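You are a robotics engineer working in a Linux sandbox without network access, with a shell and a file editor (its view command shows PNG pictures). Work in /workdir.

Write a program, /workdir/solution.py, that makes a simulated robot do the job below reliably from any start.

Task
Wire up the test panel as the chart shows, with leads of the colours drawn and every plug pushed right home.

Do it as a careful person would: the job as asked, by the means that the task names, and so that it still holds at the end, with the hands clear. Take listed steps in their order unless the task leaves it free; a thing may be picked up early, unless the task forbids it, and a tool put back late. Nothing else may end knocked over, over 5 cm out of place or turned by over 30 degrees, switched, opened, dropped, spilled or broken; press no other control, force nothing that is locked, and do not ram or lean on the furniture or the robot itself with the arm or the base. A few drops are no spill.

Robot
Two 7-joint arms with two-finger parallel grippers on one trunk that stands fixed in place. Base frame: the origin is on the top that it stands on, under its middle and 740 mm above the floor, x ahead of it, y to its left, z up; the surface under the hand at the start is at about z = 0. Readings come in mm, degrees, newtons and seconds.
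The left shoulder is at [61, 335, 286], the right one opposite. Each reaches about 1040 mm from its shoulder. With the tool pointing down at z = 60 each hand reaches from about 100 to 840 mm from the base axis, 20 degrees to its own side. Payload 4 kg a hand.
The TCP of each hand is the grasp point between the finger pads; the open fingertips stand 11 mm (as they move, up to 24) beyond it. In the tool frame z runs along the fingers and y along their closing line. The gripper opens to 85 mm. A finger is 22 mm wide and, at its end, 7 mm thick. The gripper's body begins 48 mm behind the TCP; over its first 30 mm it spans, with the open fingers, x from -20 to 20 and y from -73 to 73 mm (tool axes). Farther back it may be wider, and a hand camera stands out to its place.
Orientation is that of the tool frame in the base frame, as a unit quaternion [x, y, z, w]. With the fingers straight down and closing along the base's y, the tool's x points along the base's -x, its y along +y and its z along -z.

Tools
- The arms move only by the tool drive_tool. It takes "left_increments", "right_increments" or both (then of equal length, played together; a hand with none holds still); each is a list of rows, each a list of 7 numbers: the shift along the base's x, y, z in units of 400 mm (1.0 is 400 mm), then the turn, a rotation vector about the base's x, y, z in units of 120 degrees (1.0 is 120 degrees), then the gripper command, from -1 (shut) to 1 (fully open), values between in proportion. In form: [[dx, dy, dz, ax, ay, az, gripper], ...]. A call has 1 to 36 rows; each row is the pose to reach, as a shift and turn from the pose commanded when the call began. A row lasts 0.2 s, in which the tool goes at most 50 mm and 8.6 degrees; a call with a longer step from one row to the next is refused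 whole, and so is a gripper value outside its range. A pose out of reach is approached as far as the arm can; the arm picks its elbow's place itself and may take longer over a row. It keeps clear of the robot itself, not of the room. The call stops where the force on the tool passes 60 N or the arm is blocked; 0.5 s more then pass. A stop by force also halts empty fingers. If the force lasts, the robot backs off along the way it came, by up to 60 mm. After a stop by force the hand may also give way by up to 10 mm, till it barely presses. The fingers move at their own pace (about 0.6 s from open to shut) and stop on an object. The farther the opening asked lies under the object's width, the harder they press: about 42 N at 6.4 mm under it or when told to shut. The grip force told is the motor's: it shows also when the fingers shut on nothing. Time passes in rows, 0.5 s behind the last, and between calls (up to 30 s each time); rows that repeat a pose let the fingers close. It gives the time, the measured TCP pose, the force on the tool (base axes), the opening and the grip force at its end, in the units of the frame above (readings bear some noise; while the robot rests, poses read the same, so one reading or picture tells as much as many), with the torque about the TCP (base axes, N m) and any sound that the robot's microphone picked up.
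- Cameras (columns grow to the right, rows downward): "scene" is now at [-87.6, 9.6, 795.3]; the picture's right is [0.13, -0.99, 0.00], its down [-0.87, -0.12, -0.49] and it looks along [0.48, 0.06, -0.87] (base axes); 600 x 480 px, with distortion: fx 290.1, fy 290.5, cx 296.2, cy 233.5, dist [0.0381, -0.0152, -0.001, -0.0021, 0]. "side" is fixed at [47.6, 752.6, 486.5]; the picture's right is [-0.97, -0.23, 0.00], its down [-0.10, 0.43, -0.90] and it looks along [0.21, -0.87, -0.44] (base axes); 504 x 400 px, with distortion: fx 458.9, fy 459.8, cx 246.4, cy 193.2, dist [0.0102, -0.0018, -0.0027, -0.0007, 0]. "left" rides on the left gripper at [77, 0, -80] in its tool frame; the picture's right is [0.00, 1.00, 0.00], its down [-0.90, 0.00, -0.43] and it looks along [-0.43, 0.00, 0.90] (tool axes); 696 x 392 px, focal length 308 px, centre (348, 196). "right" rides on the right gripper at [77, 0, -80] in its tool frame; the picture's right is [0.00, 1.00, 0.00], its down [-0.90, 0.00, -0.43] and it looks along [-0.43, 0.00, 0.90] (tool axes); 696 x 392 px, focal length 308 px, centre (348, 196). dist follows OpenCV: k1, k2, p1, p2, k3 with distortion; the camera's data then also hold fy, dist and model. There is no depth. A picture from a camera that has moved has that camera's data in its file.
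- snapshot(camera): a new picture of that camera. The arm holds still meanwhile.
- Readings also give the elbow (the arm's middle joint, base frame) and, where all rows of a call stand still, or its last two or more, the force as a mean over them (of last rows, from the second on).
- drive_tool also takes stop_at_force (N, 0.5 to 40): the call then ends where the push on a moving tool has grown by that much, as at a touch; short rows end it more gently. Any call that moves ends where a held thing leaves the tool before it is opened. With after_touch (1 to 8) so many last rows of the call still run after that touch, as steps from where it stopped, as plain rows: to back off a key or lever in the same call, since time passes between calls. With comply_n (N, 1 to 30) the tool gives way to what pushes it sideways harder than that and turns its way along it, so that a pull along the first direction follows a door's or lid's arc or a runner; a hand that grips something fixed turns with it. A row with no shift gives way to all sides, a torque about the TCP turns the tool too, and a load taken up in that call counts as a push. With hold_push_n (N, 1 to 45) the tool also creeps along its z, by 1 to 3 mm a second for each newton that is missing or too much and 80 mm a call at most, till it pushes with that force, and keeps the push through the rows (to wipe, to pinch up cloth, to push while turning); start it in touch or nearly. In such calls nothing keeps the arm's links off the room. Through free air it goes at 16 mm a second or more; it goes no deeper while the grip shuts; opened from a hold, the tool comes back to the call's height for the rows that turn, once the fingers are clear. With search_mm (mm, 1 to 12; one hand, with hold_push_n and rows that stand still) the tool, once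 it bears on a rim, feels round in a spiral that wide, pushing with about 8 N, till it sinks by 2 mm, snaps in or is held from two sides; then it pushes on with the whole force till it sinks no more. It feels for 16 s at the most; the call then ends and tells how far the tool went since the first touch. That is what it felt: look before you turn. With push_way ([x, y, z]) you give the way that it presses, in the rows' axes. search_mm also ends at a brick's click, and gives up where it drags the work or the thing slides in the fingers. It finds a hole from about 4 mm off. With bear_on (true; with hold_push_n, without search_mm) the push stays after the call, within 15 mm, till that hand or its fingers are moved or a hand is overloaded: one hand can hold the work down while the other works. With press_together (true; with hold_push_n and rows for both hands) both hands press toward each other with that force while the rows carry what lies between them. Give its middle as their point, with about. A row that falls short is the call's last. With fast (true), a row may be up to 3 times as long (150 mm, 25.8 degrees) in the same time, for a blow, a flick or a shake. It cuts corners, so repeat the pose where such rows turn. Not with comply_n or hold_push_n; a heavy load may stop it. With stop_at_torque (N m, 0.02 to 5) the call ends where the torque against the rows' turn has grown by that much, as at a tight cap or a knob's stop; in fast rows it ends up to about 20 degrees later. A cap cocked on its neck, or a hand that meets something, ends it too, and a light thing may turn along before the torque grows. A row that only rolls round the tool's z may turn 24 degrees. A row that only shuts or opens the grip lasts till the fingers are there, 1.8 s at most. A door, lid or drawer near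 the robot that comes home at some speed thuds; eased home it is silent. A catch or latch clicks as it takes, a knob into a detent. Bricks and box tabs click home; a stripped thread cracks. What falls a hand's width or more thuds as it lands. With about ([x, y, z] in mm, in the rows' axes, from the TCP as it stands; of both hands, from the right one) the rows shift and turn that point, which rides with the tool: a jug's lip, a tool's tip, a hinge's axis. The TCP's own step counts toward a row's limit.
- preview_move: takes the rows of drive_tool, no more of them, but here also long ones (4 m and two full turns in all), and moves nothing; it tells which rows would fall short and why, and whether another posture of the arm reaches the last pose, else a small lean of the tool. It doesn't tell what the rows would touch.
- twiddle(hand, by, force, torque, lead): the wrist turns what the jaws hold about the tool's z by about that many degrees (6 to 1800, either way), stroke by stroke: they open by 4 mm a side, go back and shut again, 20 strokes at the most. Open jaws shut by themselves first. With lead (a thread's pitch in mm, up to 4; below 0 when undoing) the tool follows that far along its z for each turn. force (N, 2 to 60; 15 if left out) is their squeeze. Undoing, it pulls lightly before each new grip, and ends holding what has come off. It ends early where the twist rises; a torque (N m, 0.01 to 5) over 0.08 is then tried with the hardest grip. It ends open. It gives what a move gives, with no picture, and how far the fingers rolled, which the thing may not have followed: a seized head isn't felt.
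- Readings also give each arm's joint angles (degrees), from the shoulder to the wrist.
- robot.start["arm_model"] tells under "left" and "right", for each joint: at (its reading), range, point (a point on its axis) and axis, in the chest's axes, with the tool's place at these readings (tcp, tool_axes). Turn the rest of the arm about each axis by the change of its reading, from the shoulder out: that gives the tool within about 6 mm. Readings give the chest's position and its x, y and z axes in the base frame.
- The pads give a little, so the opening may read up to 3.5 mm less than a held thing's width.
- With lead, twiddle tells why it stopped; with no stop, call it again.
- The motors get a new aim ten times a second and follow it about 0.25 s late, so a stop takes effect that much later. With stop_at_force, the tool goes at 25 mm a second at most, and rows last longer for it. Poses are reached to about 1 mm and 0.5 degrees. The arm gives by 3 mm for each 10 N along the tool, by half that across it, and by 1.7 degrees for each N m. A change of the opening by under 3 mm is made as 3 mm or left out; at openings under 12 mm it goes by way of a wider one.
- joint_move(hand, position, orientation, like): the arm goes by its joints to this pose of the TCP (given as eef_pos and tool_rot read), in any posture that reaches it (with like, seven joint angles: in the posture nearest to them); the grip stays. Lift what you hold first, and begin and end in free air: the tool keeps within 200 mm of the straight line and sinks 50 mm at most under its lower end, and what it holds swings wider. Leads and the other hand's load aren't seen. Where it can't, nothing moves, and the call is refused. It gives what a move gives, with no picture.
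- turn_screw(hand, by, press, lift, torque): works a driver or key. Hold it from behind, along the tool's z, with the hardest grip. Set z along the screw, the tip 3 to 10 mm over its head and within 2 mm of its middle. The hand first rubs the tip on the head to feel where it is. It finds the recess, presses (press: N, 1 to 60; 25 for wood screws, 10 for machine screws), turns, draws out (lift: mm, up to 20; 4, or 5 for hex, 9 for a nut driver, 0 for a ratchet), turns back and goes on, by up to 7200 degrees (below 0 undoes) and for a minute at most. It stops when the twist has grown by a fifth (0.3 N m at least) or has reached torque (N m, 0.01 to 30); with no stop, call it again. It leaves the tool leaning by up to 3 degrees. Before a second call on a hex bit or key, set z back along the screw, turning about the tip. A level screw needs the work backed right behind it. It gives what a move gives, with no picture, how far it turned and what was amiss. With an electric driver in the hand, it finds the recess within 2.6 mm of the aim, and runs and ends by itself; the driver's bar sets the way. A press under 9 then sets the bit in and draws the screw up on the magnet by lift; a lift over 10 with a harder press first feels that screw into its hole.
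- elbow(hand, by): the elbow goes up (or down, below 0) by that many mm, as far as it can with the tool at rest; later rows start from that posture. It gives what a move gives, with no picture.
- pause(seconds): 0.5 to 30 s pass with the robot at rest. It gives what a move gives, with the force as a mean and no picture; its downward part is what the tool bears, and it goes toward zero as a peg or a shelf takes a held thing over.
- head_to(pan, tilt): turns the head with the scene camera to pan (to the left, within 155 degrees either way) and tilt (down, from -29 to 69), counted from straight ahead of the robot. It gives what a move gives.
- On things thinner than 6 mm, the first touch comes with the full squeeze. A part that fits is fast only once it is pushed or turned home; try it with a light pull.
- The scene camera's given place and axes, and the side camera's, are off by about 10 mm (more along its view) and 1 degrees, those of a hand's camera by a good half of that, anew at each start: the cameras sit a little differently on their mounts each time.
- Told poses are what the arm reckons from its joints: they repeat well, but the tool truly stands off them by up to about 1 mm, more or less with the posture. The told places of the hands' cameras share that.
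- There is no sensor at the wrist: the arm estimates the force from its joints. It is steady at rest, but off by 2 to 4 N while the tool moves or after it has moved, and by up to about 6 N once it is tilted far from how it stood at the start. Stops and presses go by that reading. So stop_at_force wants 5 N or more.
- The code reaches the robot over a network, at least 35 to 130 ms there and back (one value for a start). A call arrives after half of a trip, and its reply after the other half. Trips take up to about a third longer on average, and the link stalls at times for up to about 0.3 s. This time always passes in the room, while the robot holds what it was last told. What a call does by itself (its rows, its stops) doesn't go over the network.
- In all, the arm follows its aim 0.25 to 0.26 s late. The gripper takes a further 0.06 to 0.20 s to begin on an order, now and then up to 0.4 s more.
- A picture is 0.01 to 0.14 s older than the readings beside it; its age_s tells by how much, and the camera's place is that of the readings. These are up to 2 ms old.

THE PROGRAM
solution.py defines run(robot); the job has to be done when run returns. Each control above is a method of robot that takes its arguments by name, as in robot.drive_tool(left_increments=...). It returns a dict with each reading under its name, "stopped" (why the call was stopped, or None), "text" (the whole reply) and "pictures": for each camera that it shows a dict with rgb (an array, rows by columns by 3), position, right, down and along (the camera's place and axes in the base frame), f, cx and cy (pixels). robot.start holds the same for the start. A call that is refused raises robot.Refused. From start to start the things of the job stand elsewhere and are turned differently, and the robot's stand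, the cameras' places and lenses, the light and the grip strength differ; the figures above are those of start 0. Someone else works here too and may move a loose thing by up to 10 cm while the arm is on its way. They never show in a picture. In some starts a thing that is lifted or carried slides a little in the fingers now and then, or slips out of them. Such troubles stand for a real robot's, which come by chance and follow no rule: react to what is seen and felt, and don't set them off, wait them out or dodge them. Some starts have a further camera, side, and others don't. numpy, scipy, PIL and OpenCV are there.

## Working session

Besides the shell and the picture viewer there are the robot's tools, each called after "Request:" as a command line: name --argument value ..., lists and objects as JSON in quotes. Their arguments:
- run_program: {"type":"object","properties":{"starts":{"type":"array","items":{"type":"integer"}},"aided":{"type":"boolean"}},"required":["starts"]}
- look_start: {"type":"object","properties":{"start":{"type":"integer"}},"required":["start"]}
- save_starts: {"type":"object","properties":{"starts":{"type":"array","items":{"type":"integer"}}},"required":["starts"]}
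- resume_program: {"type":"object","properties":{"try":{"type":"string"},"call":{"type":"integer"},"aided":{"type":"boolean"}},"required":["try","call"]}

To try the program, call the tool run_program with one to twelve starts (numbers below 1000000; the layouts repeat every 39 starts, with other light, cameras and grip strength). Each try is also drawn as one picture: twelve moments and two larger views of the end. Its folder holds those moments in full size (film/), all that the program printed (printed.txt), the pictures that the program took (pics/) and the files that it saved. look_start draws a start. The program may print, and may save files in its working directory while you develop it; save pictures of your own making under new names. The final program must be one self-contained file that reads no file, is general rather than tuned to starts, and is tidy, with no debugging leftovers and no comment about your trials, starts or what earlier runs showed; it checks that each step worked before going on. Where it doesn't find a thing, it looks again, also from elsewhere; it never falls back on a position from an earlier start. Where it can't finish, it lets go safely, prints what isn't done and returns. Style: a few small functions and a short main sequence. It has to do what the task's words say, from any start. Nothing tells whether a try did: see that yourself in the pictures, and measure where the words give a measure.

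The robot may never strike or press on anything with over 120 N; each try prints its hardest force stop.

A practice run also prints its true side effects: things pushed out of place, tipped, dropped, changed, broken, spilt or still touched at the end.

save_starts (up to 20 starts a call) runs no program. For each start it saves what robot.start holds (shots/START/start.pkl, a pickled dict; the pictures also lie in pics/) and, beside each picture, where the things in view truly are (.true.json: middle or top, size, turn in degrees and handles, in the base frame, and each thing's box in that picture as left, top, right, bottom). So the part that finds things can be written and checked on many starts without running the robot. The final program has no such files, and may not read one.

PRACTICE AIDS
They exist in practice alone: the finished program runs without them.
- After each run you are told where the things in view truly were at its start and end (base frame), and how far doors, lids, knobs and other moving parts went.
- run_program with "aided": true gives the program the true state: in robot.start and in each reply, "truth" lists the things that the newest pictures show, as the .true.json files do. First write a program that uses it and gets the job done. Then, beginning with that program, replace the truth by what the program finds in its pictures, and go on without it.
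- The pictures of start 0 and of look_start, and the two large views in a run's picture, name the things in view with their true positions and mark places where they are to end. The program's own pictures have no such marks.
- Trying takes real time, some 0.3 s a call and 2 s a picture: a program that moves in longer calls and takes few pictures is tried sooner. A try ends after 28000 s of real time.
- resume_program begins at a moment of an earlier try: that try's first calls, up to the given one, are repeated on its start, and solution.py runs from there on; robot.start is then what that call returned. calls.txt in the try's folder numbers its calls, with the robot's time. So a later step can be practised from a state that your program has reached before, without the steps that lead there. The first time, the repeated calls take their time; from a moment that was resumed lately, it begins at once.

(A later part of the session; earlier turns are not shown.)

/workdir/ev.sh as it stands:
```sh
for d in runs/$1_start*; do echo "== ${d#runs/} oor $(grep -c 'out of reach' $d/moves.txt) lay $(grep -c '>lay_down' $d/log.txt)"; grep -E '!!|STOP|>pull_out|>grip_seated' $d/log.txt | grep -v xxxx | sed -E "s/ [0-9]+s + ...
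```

```bash
cd /workdir && cat mk.sh && sh ev.sh 028 2>&1 | tail -80; awk 'length>120' src/[a-f]*.py; wc -l src/*.py
```

```text
cd /workdir; if [ "$1" = final ]; then cat src/[a-y]_*.py > solution.py; else cat src/[a-z]_*.py > solution.py; fi; python -c "import solution"
== 028_start157 oor 0 lay 4
342 STOP :  changed by as much as w [1.5 0.4 -1.5]
== 028_start159 oor 0 lay 2
247 STOP :  changed by as much as w [-0.3 0.0 0.7]
248 STOP : it sank and bears again, or is held from two  [-0.1 0.6 0.7]
== 028_start160 oor 0 lay 2
== 028_start168 oor 0 lay 2
== 028_start173 oor 0 lay 2
== 028_start174 oor 0 lay 2
== 028_start175 oor 0 lay 3
== 028_start176 oor 0 lay 2
== 028_start185 oor 0 lay 2
== 028_start193 oor 0 lay 2
  239 src/a_base.py
  130 src/b_panel.py
  109 src/c_plugs.py
  134 src/d_bench.py
  298 src/e_handle.py
  222 src/f_task.py
   82 src/z_debug.py
 1214 total
```

```bash
cd /workdir && sh mk.sh final && cat solution.py | head -620
```

```text
"""Wires the test panel as its chart shows, with the left arm and its hand camera.

A hand pose is [x, y, z, yaw, tilt, roll] of the point between the fingertips; a plug's pose is
[x, y, z, yaw, pitch] of its middle, with the pin ahead. Lengths are mm, angles degrees.
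"""
from collections import namedtuple
from contextlib import suppress
from functools import cached_property, partial
from itertools import combinations, product

import cv2
import numpy as np
from scipy.interpolate import make_interp_spline
from scipy.optimize import least_squares
from scipy.spatial.transform import Rotation

SHOULDER = np.array([61.0, 335.0, 286.0])
GRIP_DEPTH = 19.5
WRIST_TO_GRIP = 329.0
WRIST_RANGE = (246.0, 730.0)
DOWN = Rotation.from_quat([0, 1, 0, 0])

SOCKET_HEIGHT = 42.0
SOCKET_OFFSETS = np.array([208.0 - 76 * (i // 2) - 36 * (i % 2) for i in range(12)])
PIN_TIP, BARREL_FRONT, BARREL_REAR, TAIL_END = 28.0, 12.0, -18.0, -28.0
PLUG_RADIUS = 5.6
GRIP_ON_PLUG = -6.0
INKS = {"red": (0.8, 0.2, 0.17), "yellow": (0.95, 0.75, 0.2),
        "blue": (0.18, 0.35, 0.75), "black": (0.17, 0.17, 0.17)}


class Trouble(Exception):
    """A step did not work."""


# ---------------------------------------------------------------- geometry

def unit(vectors):
    return vectors / (np.linalg.norm(vectors, axis=-1, keepdims=True) + 1e-9)


def heading(yaw, pitch=0.0):
    yaw, pitch = np.broadcast_arrays(np.radians(yaw), np.radians(pitch))
    return np.stack([np.cos(yaw) * np.cos(pitch), np.sin(yaw) * np.cos(pitch), np.sin(pitch)], -1)


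def bearing(vector):
    return np.degrees(np.arctan2(vector[1], vector[0]))


def wrap(angle, middle=0.0):
    return (angle - middle + 180) % 360 - 180 + middle


def apart(a, b):
    return np.linalg.norm(np.asarray(a)[..., :2] - np.asarray(b)[..., :2], axis=-1)


def ramp(value, low, high):
    return np.clip((value - low) / (high - low), 0, 1)


def square(size):
    return np.ones((size, size), np.uint8)


def pose_at(point, yaw=0.0, tilt=0.0, roll=0.0, z=None):
    return np.array([point[0], point[1], point[2] if z is None else z, yaw, tilt, roll], float)


def turn_of(pose):
    return Rotation.from_euler("ZYX", pose[3:] * [1, -1, 1], degrees=True)


def tool_of(pose):
    """The TCP's position and orientation for a hand pose."""
    turn = turn_of(pose)
    return pose[:3] + turn.apply([0, 0, GRIP_DEPTH]), turn * DOWN


def along_plug(plug, distance):
    return plug[:3] + np.multiply.outer(distance, heading(plug[3], plug[4]))


def within_reach(pose, may_tilt=True, spare=10):
    """The pose, leant toward or away from the shoulder as little as the arm's length needs."""
    outward = heading(bearing(pose[:3] - SHOULDER) - pose[3])[:2] * [may_tilt, 1]
    for lean in sorted(range(-28, 36), key=abs):
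        leant = pose + np.r_[0, 0, 0, 0, lean * outward]
        wrist = pose[:3] + turn_of(leant).apply([0, 0, WRIST_TO_GRIP])
        if WRIST_RANGE[0] + spare < np.linalg.norm(wrist - SHOULDER) < WRIST_RANGE[1] - spare:
            return leant
    return leant


def eased(start, end, speed):
    """The poses, one for each row of 0.2 s, that lead smoothly to the end and stay within reach."""
    way = np.array([start] + [within_reach(pose, spare=0) for pose in np.linspace(start, end, 7)[1:]])
    steps = np.abs(np.diff(way, axis=0))
    rows = 9 * max(np.linalg.norm(steps[:, :3], axis=1).max() / (0.2 * speed), steps[:, 3:].sum(1).max() / 8.4)
    share = np.linspace(0, 1, int(rows) + 2)[1:]
    return make_interp_spline(np.linspace(0, 1, 7), way, k=1)(share ** 2 * (3 - 2 * share))


def finger_blocks(hand, opening):
    """The corners of each finger's end and of the links behind it."""
    half = opening / 2
    tip = 52.65 - np.sqrt(57.15 ** 2 - (half - 6) ** 2)
    end = [(11, half, tip), (11, half + 8, tip), (11, half + 15, tip + 25), (11, half, tip + 40)]
    links = [(14, half + 4, tip + 38), (16, half + 26, tip + 38), (20, 8, 70), (20, 66, 85)]
    return [hand[:3] + turn_of(hand).apply([(ahead * x, side * y, z) for x, y, z in block for ahead in (-1, 1)])
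            for block in (end, links) for side in (-1, 1)]


# ---------------------------------------------------------------- arm and camera

class View:
    """A picture of the hand camera, with the camera's corrected place."""

    def __init__(self, picture, mount, hand, opening):
        self.picture, self.hand, self.opening = picture, hand, opening
        self.rgb = np.asarray(picture["rgb"], np.float32)
        self.remount(mount)

    def remount(self, mount):
        told = np.stack([self.picture[key] for key in ("right", "down", "along")], 1)
        self.mount, self.eye = mount, self.picture["position"] + told @ mount[:3]
        self.axes = told @ Rotation.from_rotvec(mount[3:], degrees=True).as_matrix()

    def from_hand(self):
        """The same view in the hand's own frame."""
        back = turn_of(self.hand).inv()
        place = {key: back.apply(self.picture[key]) for key in ("right", "down", "along")}
        place["position"] = back.apply(self.picture["position"] - self.hand[:3])
        return View({**self.picture, **place}, self.mount, np.zeros(6), self.opening)

    def pixels(self, points):
        local = (points - self.eye) @ self.axes
        centre = [self.picture["cx"], self.picture["cy"]]
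        return self.picture["f"] * local[..., :2] / np.maximum(local[..., 2:], 1.0) + centre

    def on_table(self, point):
        """The place at a lying plug's height that is seen behind the point."""
        return self.eye + (point - self.eye) * (self.eye[2] - PLUG_RADIUS) / (self.eye[2] - point[2])

    def sample(self, image, points, outside=0.0):
        """The image's values at a two-dimensional array of points of the room."""
        return cv2.remap(image, self.pixels(points).astype(np.float32), None, cv2.INTER_LINEAR,
                         borderMode=cv2.BORDER_CONSTANT, borderValue=[outside] * 4)

    def covered_by(self, points):
        mask = np.zeros(self.rgb.shape[:2], np.uint8)
        cv2.fillConvexPoly(mask, cv2.convexHull(self.pixels(points).round().astype(np.int32)), 1)
        return mask

    @cached_property
    def fingers(self):
        masks = [self.covered_by(block) for block in finger_blocks(self.hand, self.opening)]
        return np.max(masks, 0)

    @cached_property
    def brightness(self):
        return np.log(cv2.GaussianBlur(self.rgb[..., :2].mean(2), (0, 0), 0.6) + 6)

    @cached_property
    def smooth(self):
        return cv2.GaussianBlur(self.rgb, (0, 0), 0.7) + 6

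    @cached_property
    def colours(self):
        """For each colour of lead, how surely each pixel has it, judged against the table."""
        levels = np.log(self.smooth)
        tints = -np.diff(levels, axis=2)
        reddish, yellowish = np.moveaxis(tints - np.median(tints[:200:3, ::3], axis=(0, 1)), 2, 0)
        bluish = -reddish - yellowish
        shade = cv2.morphologyEx(levels[..., 0], cv2.MORPH_BLACKHAT, square(45))
        dark = ramp(cv2.morphologyEx(shade, cv2.MORPH_CLOSE, square(13)), 0.3, 0.6)
        grey = ramp(bluish + 0.25 * shade, 0.1, 0.25) * ramp(cv2.dilate(bluish, square(5)), 0.05, 0.17)
        near_blue = ramp(cv2.dilate(bluish, square(7)), 0.85, 1.0)
        return {"red": ramp(reddish - 0.5 * np.maximum(yellowish, 0), 0.15, 0.45),
                "yellow": ramp(yellowish - 2 * reddish, 0.2, 0.55),
                "blue": ramp(bluish, 0.5, 0.8) * near_blue,
                "black": dark * grey * (1 - near_blue) * (1 - self.fingers)}


class Arm:
    """The left arm: where it was told to be (aim), where it is (at), and its camera's mounting error."""

    def __init__(self, robot):
        self.robot, self.mount, self.opening = robot, np.zeros(6), 85.0
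        self.aim = np.zeros(6)
        self.take_reply(robot.start)

    def take_reply(self, reply, aim=None):
        turn = Rotation.from_quat(reply["left_tool_rot"]) * DOWN.inv()
        self.at = np.r_[reply["left_eef_pos"] - turn.apply([0, 0, GRIP_DEPTH]),
                        turn.as_euler("ZYX", degrees=True) * [1, -1, 1]]
        self.at[3] = wrap(self.at[3], -60)
        self.reply, self.width = reply, reply["left_width"]
        self.force = np.array(reply["left_ft_force"], float)
        self.stopped = reply["stopped"] or ("out of reach" if "out of reach" in reply["text"] else None)
        self.aim = self.at.copy() if aim is None or self.stopped else aim

    def go(self, *poses, speed=240.0, opening=None, rest=0, **options):
        """Eases from pose to pose; tells whether it got through without a stop."""
        self.opening = self.opening if opening is None else opening
        path = [row for start, end in zip((self.aim,) + poses, poses) for row in eased(start, end, speed)]
        path += path[-1:] * rest
        while path:
            far = [i for i, pose in enumerate(path) if abs(pose[3] - self.aim[3]) > 160]
            count = min(far + [36])
            if not self.drive(path[:count], options):
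                return False
            path = path[count:]
        return True

    def drive(self, path, options):
        origin, facing = tool_of(self.aim)
        rows = [np.r_[(place - origin) / 400, (turn * facing.inv()).as_rotvec(degrees=True) / 120,
                      self.opening / 42.5 - 1].tolist() for place, turn in map(tool_of, path)]
        self.take_reply(self.robot.drive_tool(left_increments=rows, **options), path[-1])
        if self.stopped == "out of reach":
            return np.abs(self.at - path[-1]).max() < 5
        return not self.stopped

    def settle(self, pose, tolerance):
        """Goes to a pose near by in free air and takes out what is left of the error."""
        for _ in range(3):
            if np.abs(self.at - pose).max() > tolerance:
                self.aim = self.at.copy()
                self.go(pose, speed=60, rest=1)

    def grip(self, opening):
        self.go(self.aim, opening=opening, rest=2)

    def look(self):
        return View(self.robot.snapshot(camera="left")["pictures"]["left"], self.mount, self.at, self.width)


# ---------------------------------------------------------------- panel and chart

class Panel:
    """The panel's frame: x into its face, y along the sockets toward the first, z up from the table."""

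    def __init__(self, x, y, yaw):
        self.origin, self.yaw = np.array([x, y, 0.0]), yaw
        self.axes = Rotation.from_euler("z", yaw, degrees=True).as_matrix()

    def point(self, x, y, z):
        return self.origin + np.stack(np.broadcast_arrays(x, y, z), -1) @ self.axes.T

    def local(self, points):
        return (points - self.origin) @ self.axes

    def socket(self, index):
        return self.point(0, SOCKET_OFFSETS[index], SOCKET_HEIGHT)

    def pose(self, x, y, z, yaw=0.0, tilt=0.0, roll=0.0):
        return pose_at(self.point(x, y, z), self.yaw + yaw, tilt, roll)


def spot_panel(view):
    """Finds the row of twelve dark discs at socket height; None if it is not in the picture."""
    xs, ys = np.arange(200.0, 640.0), np.arange(-520.0, 520.0)
    grid = np.stack(np.broadcast_arrays(xs[:, None], ys, SOCKET_HEIGHT), -1)

    def circle(radius, angles):
        return [view.sample(view.brightness, grid + radius * heading(90, a), np.nan) for a in angles]

    contrast = np.min(circle(12, (15, -40, -90, -140, 165)), 0) - np.max(circle(4.5, range(0, 360, 60)), 0)
    disc = np.nan_to_num(np.clip(contrast, -0.1, 0.3), nan=0.05).astype(np.float32)
    disc = cv2.dilate(disc, np.ones((3, 9), np.uint8))
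    best, panel = 0.12, None
    for yaw, scale in product(np.arange(-15, 15.1, 0.5), np.linspace(0.95, 1.05, 5)):
        shifts = np.outer(scale * SOCKET_OFFSETS, heading(yaw + 90)[:2]).round().astype(int)
        score = cv2.blur(sum(np.roll(disc, -shift, (0, 1)) for shift in shifts) / 12, (5, 3))
        i, j = np.unravel_index(score.argmax(), score.shape)
        if score[i, j] > best:
            best, panel = score[i, j], Panel(xs[i], ys[j], yaw)
    return panel


def sight_sockets(view, panel, leeway):
    """The pixel of each empty socket that shows within leeway of its expected place."""
    step = 0.25
    span = np.arange(-10 - leeway, 10 + leeway + step / 2, step)
    radius = np.hypot(*np.meshgrid(*[np.arange(-10, 10 + step / 2, step)] * 2))
    pattern = (ramp(radius, 7.1, 8.3) + 0.3 * ramp(abs(radius - 2.8), 1, 0)).astype(np.float32)
    sightings = {}
    for index, offset in enumerate(SOCKET_OFFSETS):
        patch = view.sample(view.brightness, panel.point(0, offset + span, SOCKET_HEIGHT + span[:, None]))
        _, match, _, place = cv2.minMaxLoc(cv2.matchTemplate(np.exp(patch), pattern, cv2.TM_CCOEFF_NORMED))
        y, z = np.array(place) * step - leeway
        if match > 0.88 and max(abs(y), abs(z)) < leeway:
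            sightings[index] = view.pixels(panel.point(0, offset + y, SOCKET_HEIGHT + z))
    return sightings


def adjust(views, panel, mount, leeway):
    """The panel's place and the camera's mounting error that agree best with the views, the close ones most."""
    sightings = [(view, seen) for view in views if (seen := sight_sockets(view, panel, leeway))]
    if len(sightings) < 0.6 * len(views):
        raise Trouble("the sockets do not show where the panel seemed to be")

    def misfit(values):
        trial, errors = Panel(*values[6:]), [values[:6] * np.repeat([0.1, 0.8], 3)]
        for view in views:
            view.remount(values[:6])
        for view, seen in sightings:
            sockets = trial.socket(list(seen))
            weights = (160 / np.linalg.norm(sockets - view.eye, axis=1, keepdims=True)) ** 2
            errors.append((weights * (view.pixels(sockets) - list(seen.values()))).ravel())
        return np.concatenate(errors)

    values = least_squares(misfit, np.r_[mount, panel.origin[:2], panel.yaw], loss="soft_l1", f_scale=0.5).x
    misfit(values)
    return Panel(*values[6:]), values[:6]


def chart_dots(ink):
    """The chart's twelve dots from left to right: the thick spots of ink that make an even row."""
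    depth = cv2.distanceTransform((ink.max(2) > 0.42).astype(np.uint8), cv2.DIST_L2, 5)
    for core in (4.5, 3.8, 5.3, 3.0):
        _, _, sizes, spots = cv2.connectedComponentsWithStats((depth > core).astype(np.uint8))
        spots = spots[sizes[:, 2:4].max(1) < 14]
        spots = spots[np.argsort(spots[:, 0])]
        for first, last in combinations(range(len(spots)), 2):
            way = unit(spots[last] - spots[first])
            between = spots[first:last + 1]
            row = between[abs((between - spots[first]) @ [-way[1], way[0]]) < 2.5]
            gaps = np.diff(row[:, 0])
            if len(row) == 12 and way[0] > 0.9 and gaps.min() > max(15, 0.6 * gaps.max()):
                return row
    return None


def arc_match(share, start, end):
    """How well the best bow that hangs between two dots lies on ink of their colour."""
    angle = np.linspace(0.15, np.pi - 0.15, 50)[:, None]
    sags = np.array([(skew * sag, sag) for sag in range(12, 90) for skew in np.arange(-0.5, 0.51, 0.04)])
    arcs = (start + end) / 2 + np.cos(angle) * (end - start) / 2 + np.sin(angle) ** 0.6 * sags[:, None]
    return cv2.remap(share, arcs.astype(np.float32), None, cv2.INTER_LINEAR).mean(1).max()


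def pairings(dots, pairs):
    """All ways to use up the dots with the given pairs."""
    if not dots:
        return [[]]
    return [[(dots[0], other)] + rest for other in dots if (dots[0], other) in pairs
            for rest in pairings([dot for dot in dots[1:] if dot != other], pairs)]


def chart_links(view):
    """The links drawn on the chart as (left socket, right socket, colour); None if not all are clear."""
    rgb = cv2.GaussianBlur(view.rgb[::-1, ::-1].copy(), (0, 0), 0.6)
    ink = 1 - rgb / (cv2.morphologyEx(rgb, cv2.MORPH_CLOSE, square(25)) + 1)
    dots = chart_dots(ink * (1 - view.fingers[::-1, ::-1, None]))
    if dots is None:
        return None
    kinds = (ink @ unit(1 - np.array(list(INKS.values()))).T).argmax(2)
    dot_kinds = [kinds[round(y), round(x)] for x, y in dots]
    shares = [((kinds == kind) * ramp(ink.max(2), 0.15, 0.4)).astype(np.float32) for kind in range(len(INKS))]
    matches = {(i, j): arc_match(shares[dot_kinds[i]], dots[i], dots[j])
               for i, j in combinations(range(12), 2) if dot_kinds[i] == dot_kinds[j]}
    options = pairings(list(range(12)), [pair for pair in matches if matches[pair] > 0.78])
    best = max(options, key=lambda pairs: sum(map(matches.get, pairs)), default=None)
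    return best and [(i, j, list(INKS)[dot_kinds[i]]) for i, j in best]


# ---------------------------------------------------------------- plugs in pictures

FAINT, CLEAR = 0.33, 0.6


def share_on(view, mask, middles, yaw, alongs, acrosses):
    """The mask's mean over a pattern of points that is laid on each of the places."""
    axis, (along, across) = heading(yaw), np.array(list(product(alongs, acrosses))).T[..., None]
    sides = unit(np.cross(axis, middles - view.eye))[:, None]
    return view.sample(mask, middles[:, None] + along * axis + across * sides).mean(1)


def plug_scores(view, colour, middles, yaw):
    """How much the picture looks like a level plug at each of the places, from 0 to 1."""
    share = partial(share_on, view, view.colours[colour], middles, yaw)
    barrel, flanks = share(range(-17, 12, 4), (-4, 0, 4)), share(range(-15, 12, 6), (-8.5, 8.5))
    cord, neck = share((-22, -27, -32, -37, -42), (0,)), share((-24, -28), (-5.5, 5.5))
    ahead = (share((17, 21, 25), (-4, 4)) + share((20, 32, 36), (0,))) / 2
    return barrel ** 2 * (1 - 0.8 * flanks) * (1 - 0.7 * ahead) * (0.5 + 0.5 * cord) * (1 - 0.3 * neck)


def cord_scores(view, colour, middles, yaw):
    """How much the picture looks like a straight piece of cord with bare table on both sides."""
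    cord = share_on(view, view.colours[colour], middles, yaw, range(-18, 7, 3), (0,))
    flanks = share_on(view, sum(view.colours.values()), middles, yaw, range(-20, 9, 4), np.r_[-19:-6:4, 7:20:4])
    return cord ** 2 * (1 - 10 * flanks)


def spot_parts(view, colour, centre, radius, scores_at=plug_scores, thickness=0.65):
    """The rough pose and the score of each plug, or other part, of one colour on the table round a place."""
    span = np.arange(-radius, radius, 1.5)
    grid = np.stack(np.broadcast_arrays(centre[0] + span[:, None], centre[1] + span, PLUG_RADIUS), -1)
    top = view.sample(view.colours[colour], grid)
    middles = grid[(cv2.blur(top, (5, 5)) > thickness) & (cv2.blur(top, (25, 25)) < 0.7)][:30000]
    if not len(middles):
        return []
    yaws = np.arange(-180, 180, 6.0)
    scores = np.array([scores_at(view, colour, middles, yaw) for yaw in yaws])
    best, parts = scores.max(0), []
    while best.max() > FAINT:
        index = best.argmax()
        part = np.r_[middles[index], yaws[scores[:, index].argmax()], 0]
        parts.append((part, best[index]))
        for point in along_plug(part, range(-24, 19, 6)):
            best[apart(middles, point) < 8] = 0
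    return parts


def outline_strokes():
    """Short strokes along a plug's edges, as (along, across, bulge) at both ends, and the part that each is of."""
    def arc(along, radius, angles):
        return [(along, radius * np.cos(angle), radius * np.sin(angle)) for angle in np.radians(angles)]

    lines = [("side", [(along, 2.5 + 0.13 * (along - TAIL_END), 0) for along in np.linspace(-27.5, -22, 4)]),
             ("side", arc(-17.5, 5.5, [-45, -25, -5])),
             ("side", [(along, 5.5, 0) for along in np.linspace(-16, 8, 9)]),
             ("rim", arc(BARREL_REAR, 5.0, [45, 60, 75, 90])),
             ("rim", arc(TAIL_END, 2.4, [40, 65, 90])),
             ("front", arc(11.3, 5.45, range(0, 91, 18))),
             ("pin", [(24, 2, 0), (26.2, 2, 0), (PIN_TIP, 0.8, 0), (PIN_TIP, 0, 0.6)])]
    parts, half = zip(*[(part, line[i:i + 2]) for part, line in lines for i in range(len(line) - 1)])
    return np.concatenate([half, np.array(half)[:, ::-1] * [1, -1, 1]]), np.array(parts * 2)


STROKES, STROKE_PARTS = outline_strokes()


def outline(view, plug):
    """The pixels of the plug's outline and the way outward at each."""
    axis, sight = heading(plug[3], plug[4]), plug[:3] - view.eye
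    side = unit(np.cross(axis, sight))
    ends = view.pixels(plug[:3] + STROKES @ [axis, side, np.cross(axis, side) * np.sign(sight @ axis)])
    return ends.mean(1), unit(ends[:, 1] - ends[:, 0]) @ [[0, -1], [1, 0]]


def edges_near(view, colour, plug, leeway):
    """The picture's edges within leeway pixels of the outline: their pixels, normals and sureness."""
    pixels, normals = outline(view, plug)
    steps = np.arange(-leeway, leeway + 0.01, 0.1)

    def across(image, shift):
        places = pixels[:, None] + (steps + shift)[:, None] * normals[:, None]
        return cv2.remap(image, places.astype(np.float32), None, cv2.INTER_CUBIC, borderValue=[1] * 4)

    inner, outer = across(view.smooth, -0.8), across(view.smooth, 0.8)
    contrast = np.linalg.norm(outer - inner, axis=2) / inner.mean((1, 2))[:, None]
    fading = np.clip(across(view.colours[colour], -2) - across(view.colours[colour], 2.5), 0.1, 1)
    fading[STROKE_PARTS == "pin"] = 1
    fading[STROKE_PARTS == "rim"] = np.where(outer.sum(2) > inner.sum(2), 1, 0.3)[STROKE_PARTS == "rim"]
    strength = contrast * fading * (1 - 0.5 * (steps / leeway) ** 2)
    sureness = ramp(strength.max(1), 0.03, 0.15) * (across(view.fingers, 1).max(1) == 0)
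    return pixels + steps[strength.argmax(1), None] * normals, normals, sureness


def fit_plug(view, colour, guess, slack, hidden=()):
    """The pose near the guess whose outline fits the picture best, and the share of the outline that fits."""
    def gaps(values):
        pose, swelling = values[:5], values[5] * (STROKE_PARTS != "rim")
        return ((outline(view, pose)[0] - pixels) * normals).sum(1) + swelling

    shown = ~np.isin(STROKE_PARTS, hidden)
    values = start = np.r_[guess, 0]
    for leeway in (7, 4, 2.5, 1.5):
        pixels, normals, sureness = edges_near(view, colour, values[:5], leeway)
        values = least_squares(lambda trial: np.r_[0.7 * (np.arcsinh(3 * gaps(trial)) * sureness)[shown],
                                                   (trial - start) / [*slack, 0.7]], values).x
    return values[:5], np.mean((sureness * (abs(gaps(values)) < 1.1))[shown])


# ---------------------------------------------------------------- the bench

PANEL_BLOCKS = [((0, -234, 0), (80, 234, 75)), ((16, -215, 0), (65, 215, 125)), ((95, -295, 0), (330, 295, 275))]
WALL_BLOCK = ((-600, -900, 0), (600, -480, 900))
ROBOT_BLOCKS = [((-60, -35, 0), (100, 35, 78)), ((-120, -25, 0), (22, 25, 900)),
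                ((8, 282, 0), (114, 388, 340)), ((-10, -405, 0), (140, -265, 900))]


def hand_points(opening):
    """Points all over the hand and its camera, from the grip point (ahead, left, up)."""
    half, heights = opening / 2, np.r_[-4:100:8, 100:260:16]
    wide = np.interp(heights, [-4, 20, 36, 44, 68, 85, 120, 140],
                     [half + 7, half + 12, half + 14, half + 27, 0.4 * half + 54, 66, 66, 46])
    deep = np.interp(heights, [28, 36, 68, 92, 100], [11, 14, 20, 20, 42])
    behind = np.interp(heights, [140, 210, 225], [102, 85, 46])
    sides = np.linspace(-1, 1, 7)
    body = [np.c_[share * deep, side * wide, heights] for share, side in product(sides[::2], sides)]
    camera = [np.c_[share * behind, side * wide, heights][heights > 70]
              for share, side in product((-1, -0.6), sides[1:-1])]
    return np.concatenate(body + camera)


def distance_to(blocks, points):
    low, high = np.array(blocks, float).transpose(1, 0, 2)[:, :, None]
    beyond = np.maximum(low - points, points - high)
    return (np.linalg.norm(np.maximum(beyond, 0), axis=2) + np.minimum(beyond.max(2), 0)).min()


class Bench:
    """The arm among the things on the table; knows the filled sockets and where a grasp came to nothing."""

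    def __init__(self, arm, panel):
        self.arm, self.panel, self.seated, self.failures = arm, panel, {}, []

    def failed(self, plug):
        return sum(apart(plug, place) < 15 for place in self.failures)

    def clearance(self, pose, opening):
        points = pose[:3] + turn_of(pose).apply(hand_points(opening))
        plugs = [((-32, y - 5, 34), (0, y + 5, 48)) for y in SOCKET_OFFSETS[list(self.seated)]]
        return min(distance_to(PANEL_BLOCKS + [WALL_BLOCK] + plugs, self.panel.local(points)),
                   distance_to(ROBOT_BLOCKS, points))

    def above(self, pose, opening):
        """The lowest pose in reach, at or over the given one, in which the hand stands free."""
        poses = [within_reach(pose + [0, 0, rise, 0, 0, 0]) for rise in range(0, 130, 10)]
        return max(poses, key=lambda raised: min(self.clearance(raised, opening), 8))

    def travel(self, goal, opening=None, floor=70):
        """Goes up as far as needed, across and down; with a plug in hand, it backs off where a cord holds it."""
        arm, start = self.arm, self.arm.aim
        width, guard = max(arm.width, opening or 0), {"stop_at_force": 12} if arm.opening == 0 else {}

        def route(height):
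            return [within_reach(pose_at(pose, *pose[3:], z=max(pose[2], height))) for pose in (start, goal)]

        def room(height):
            return min(10, *(self.clearance(pose, width) for pose in np.linspace(*route(height), 16)))

        up, over = route(max(range(floor, floor + 130, 20), key=room))
        risen = up[2] < start[2] + 6 or arm.go(up, **guard)
        if not (risen and arm.go(over, opening=opening, **guard) and arm.go(goal, speed=140, rest=1, **guard)):
            trouble = Trouble(f"the arm did not get through: {arm.stopped}")
            arm.go(arm.at + np.r_[np.clip((start - arm.at)[:2] / 2, -20, 20), 0, 0, 0, 0], stop_at_force=12)
            raise trouble
        arm.settle(goal, 2.5)

    def look_from(self, pose, opening=85.0):
        self.travel(self.above(pose, opening), opening)
        return self.arm.look()

    def overview(self, x, y, height=270, yaw=0.0):
        """A picture from high over a place in the panel's frame."""
        place = self.panel.point(x, y, height) + 20 * heading(yaw)
        return self.look_from(pose_at([max(place[0], 215 if place[1] > -215 else 240), *place[1:]], yaw, -15))

    def open_table(self, view, points):
        """Whether the view shows table at the points: no panel, chart, robot or finger."""
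        corners = [self.panel.point(*np.transpose(list(product(*zip(*block))))) for block in PANEL_BLOCKS[:2]]
        hidden = np.max([view.covered_by(block) for block in corners] + [view.fingers], 0)
        x, y, _ = np.moveaxis(self.panel.local(points), -1, 0)
        table = (y > -490) & (y < 530) & (x < np.where(y > 300, 290, 110)) & (points[..., 0] > 40)
        return table & (view.sample(hidden, points, 1) == 0)


class Survey:
    """What the views so far show of the leads: sightings of loose plugs, and a map of each colour."""

    def __init__(self, bench):
        self.bench, self.sightings = bench, {colour: [] for colour in INKS}
        self.grid = bench.panel.point(np.arange(-400.0, 300, 2)[:, None], np.arange(-500.0, 700, 2), PLUG_RADIUS)
        self.maps = {colour: np.zeros(self.grid.shape[:2], np.uint8) for colour in INKS}

    def add(self, *station):
        """Takes in the view from a station; black counts for less in the shadow at the panel's foot."""
        bench, view = self.bench, self.bench.overview(*station)
        table = bench.open_table(view, self.grid)
        seated = [view.on_table(bench.panel.point(-15, SOCKET_OFFSETS[index], SOCKET_HEIGHT)) for index in bench.seated]
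        for colour in INKS:
            self.maps[colour] |= table & (view.sample(view.colours[colour], self.grid) > 0.5)
            for plug, score in spot_parts(view, colour, view.hand, 450):
                x, y, _ = bench.panel.local(plug[:3])
                shadow = colour == "black" and x > -25 and abs(y) < 260
                if bench.open_table(view, plug[None, None, :3]).all() and all(apart(plug, at) > 13 for at in seated):
                    self.sightings[colour].append((plug, score - 0.35 * shadow))
        return self

    def plugs(self, colour, least=CLEAR):
        """The loose plugs of a colour; each failure to pick one up makes it less sure."""
        return [plug for plug, score in self.sightings[colour] if score - 0.12 * self.bench.failed(plug) > least]

    def search(self, colour, stations, wanted=lambda plug: True):
        """Looks from one station after another until wanted plugs show clearly; else gives the likeliest."""
        for station in stations:
            if not any(map(wanted, self.plugs(colour))):
                self.add(*station)
        for least in np.arange(CLEAR, 0.15, -0.1):
            if plugs := list(filter(wanted, self.plugs(colour, least))):
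                return plugs
        raise Trouble(f"no loose {colour} plug is to be found")

    def lead_at(self, colour, place):
        """Where on the map the lead lies that passes nearest to a place."""
        _, pieces = cv2.connectedComponents(cv2.dilate(self.maps[colour], square(7)))
        nearest = np.where(pieces > 0, apart(self.grid, place), np.inf).argmin()
        return (pieces > 0) & (pieces == pieces.flat[nearest])

    def clutter(self, colour, plug):
        """Points on all leads but the one with this plug."""
        others = [found & ~self.lead_at(colour, plug) if other == colour else found
                  for other, found in self.maps.items()]
        return self.grid[np.any(others, 0)][::3]


# ---------------------------------------------------------------- handling plugs

HANG_HEIGHT, TOUCH_HEIGHT, HANG_BEHIND = 350.0, 285.0, 100.0
STAND_OFF, HOME_GAP, SHALLOW = 14.0, 1.1, -5.2
CORD_GRIP_HEIGHT = 3.2
Grasp = namedtuple("Grasp", "cost pose opening true")
Held = namedtuple("Held", "colour plug true")
```

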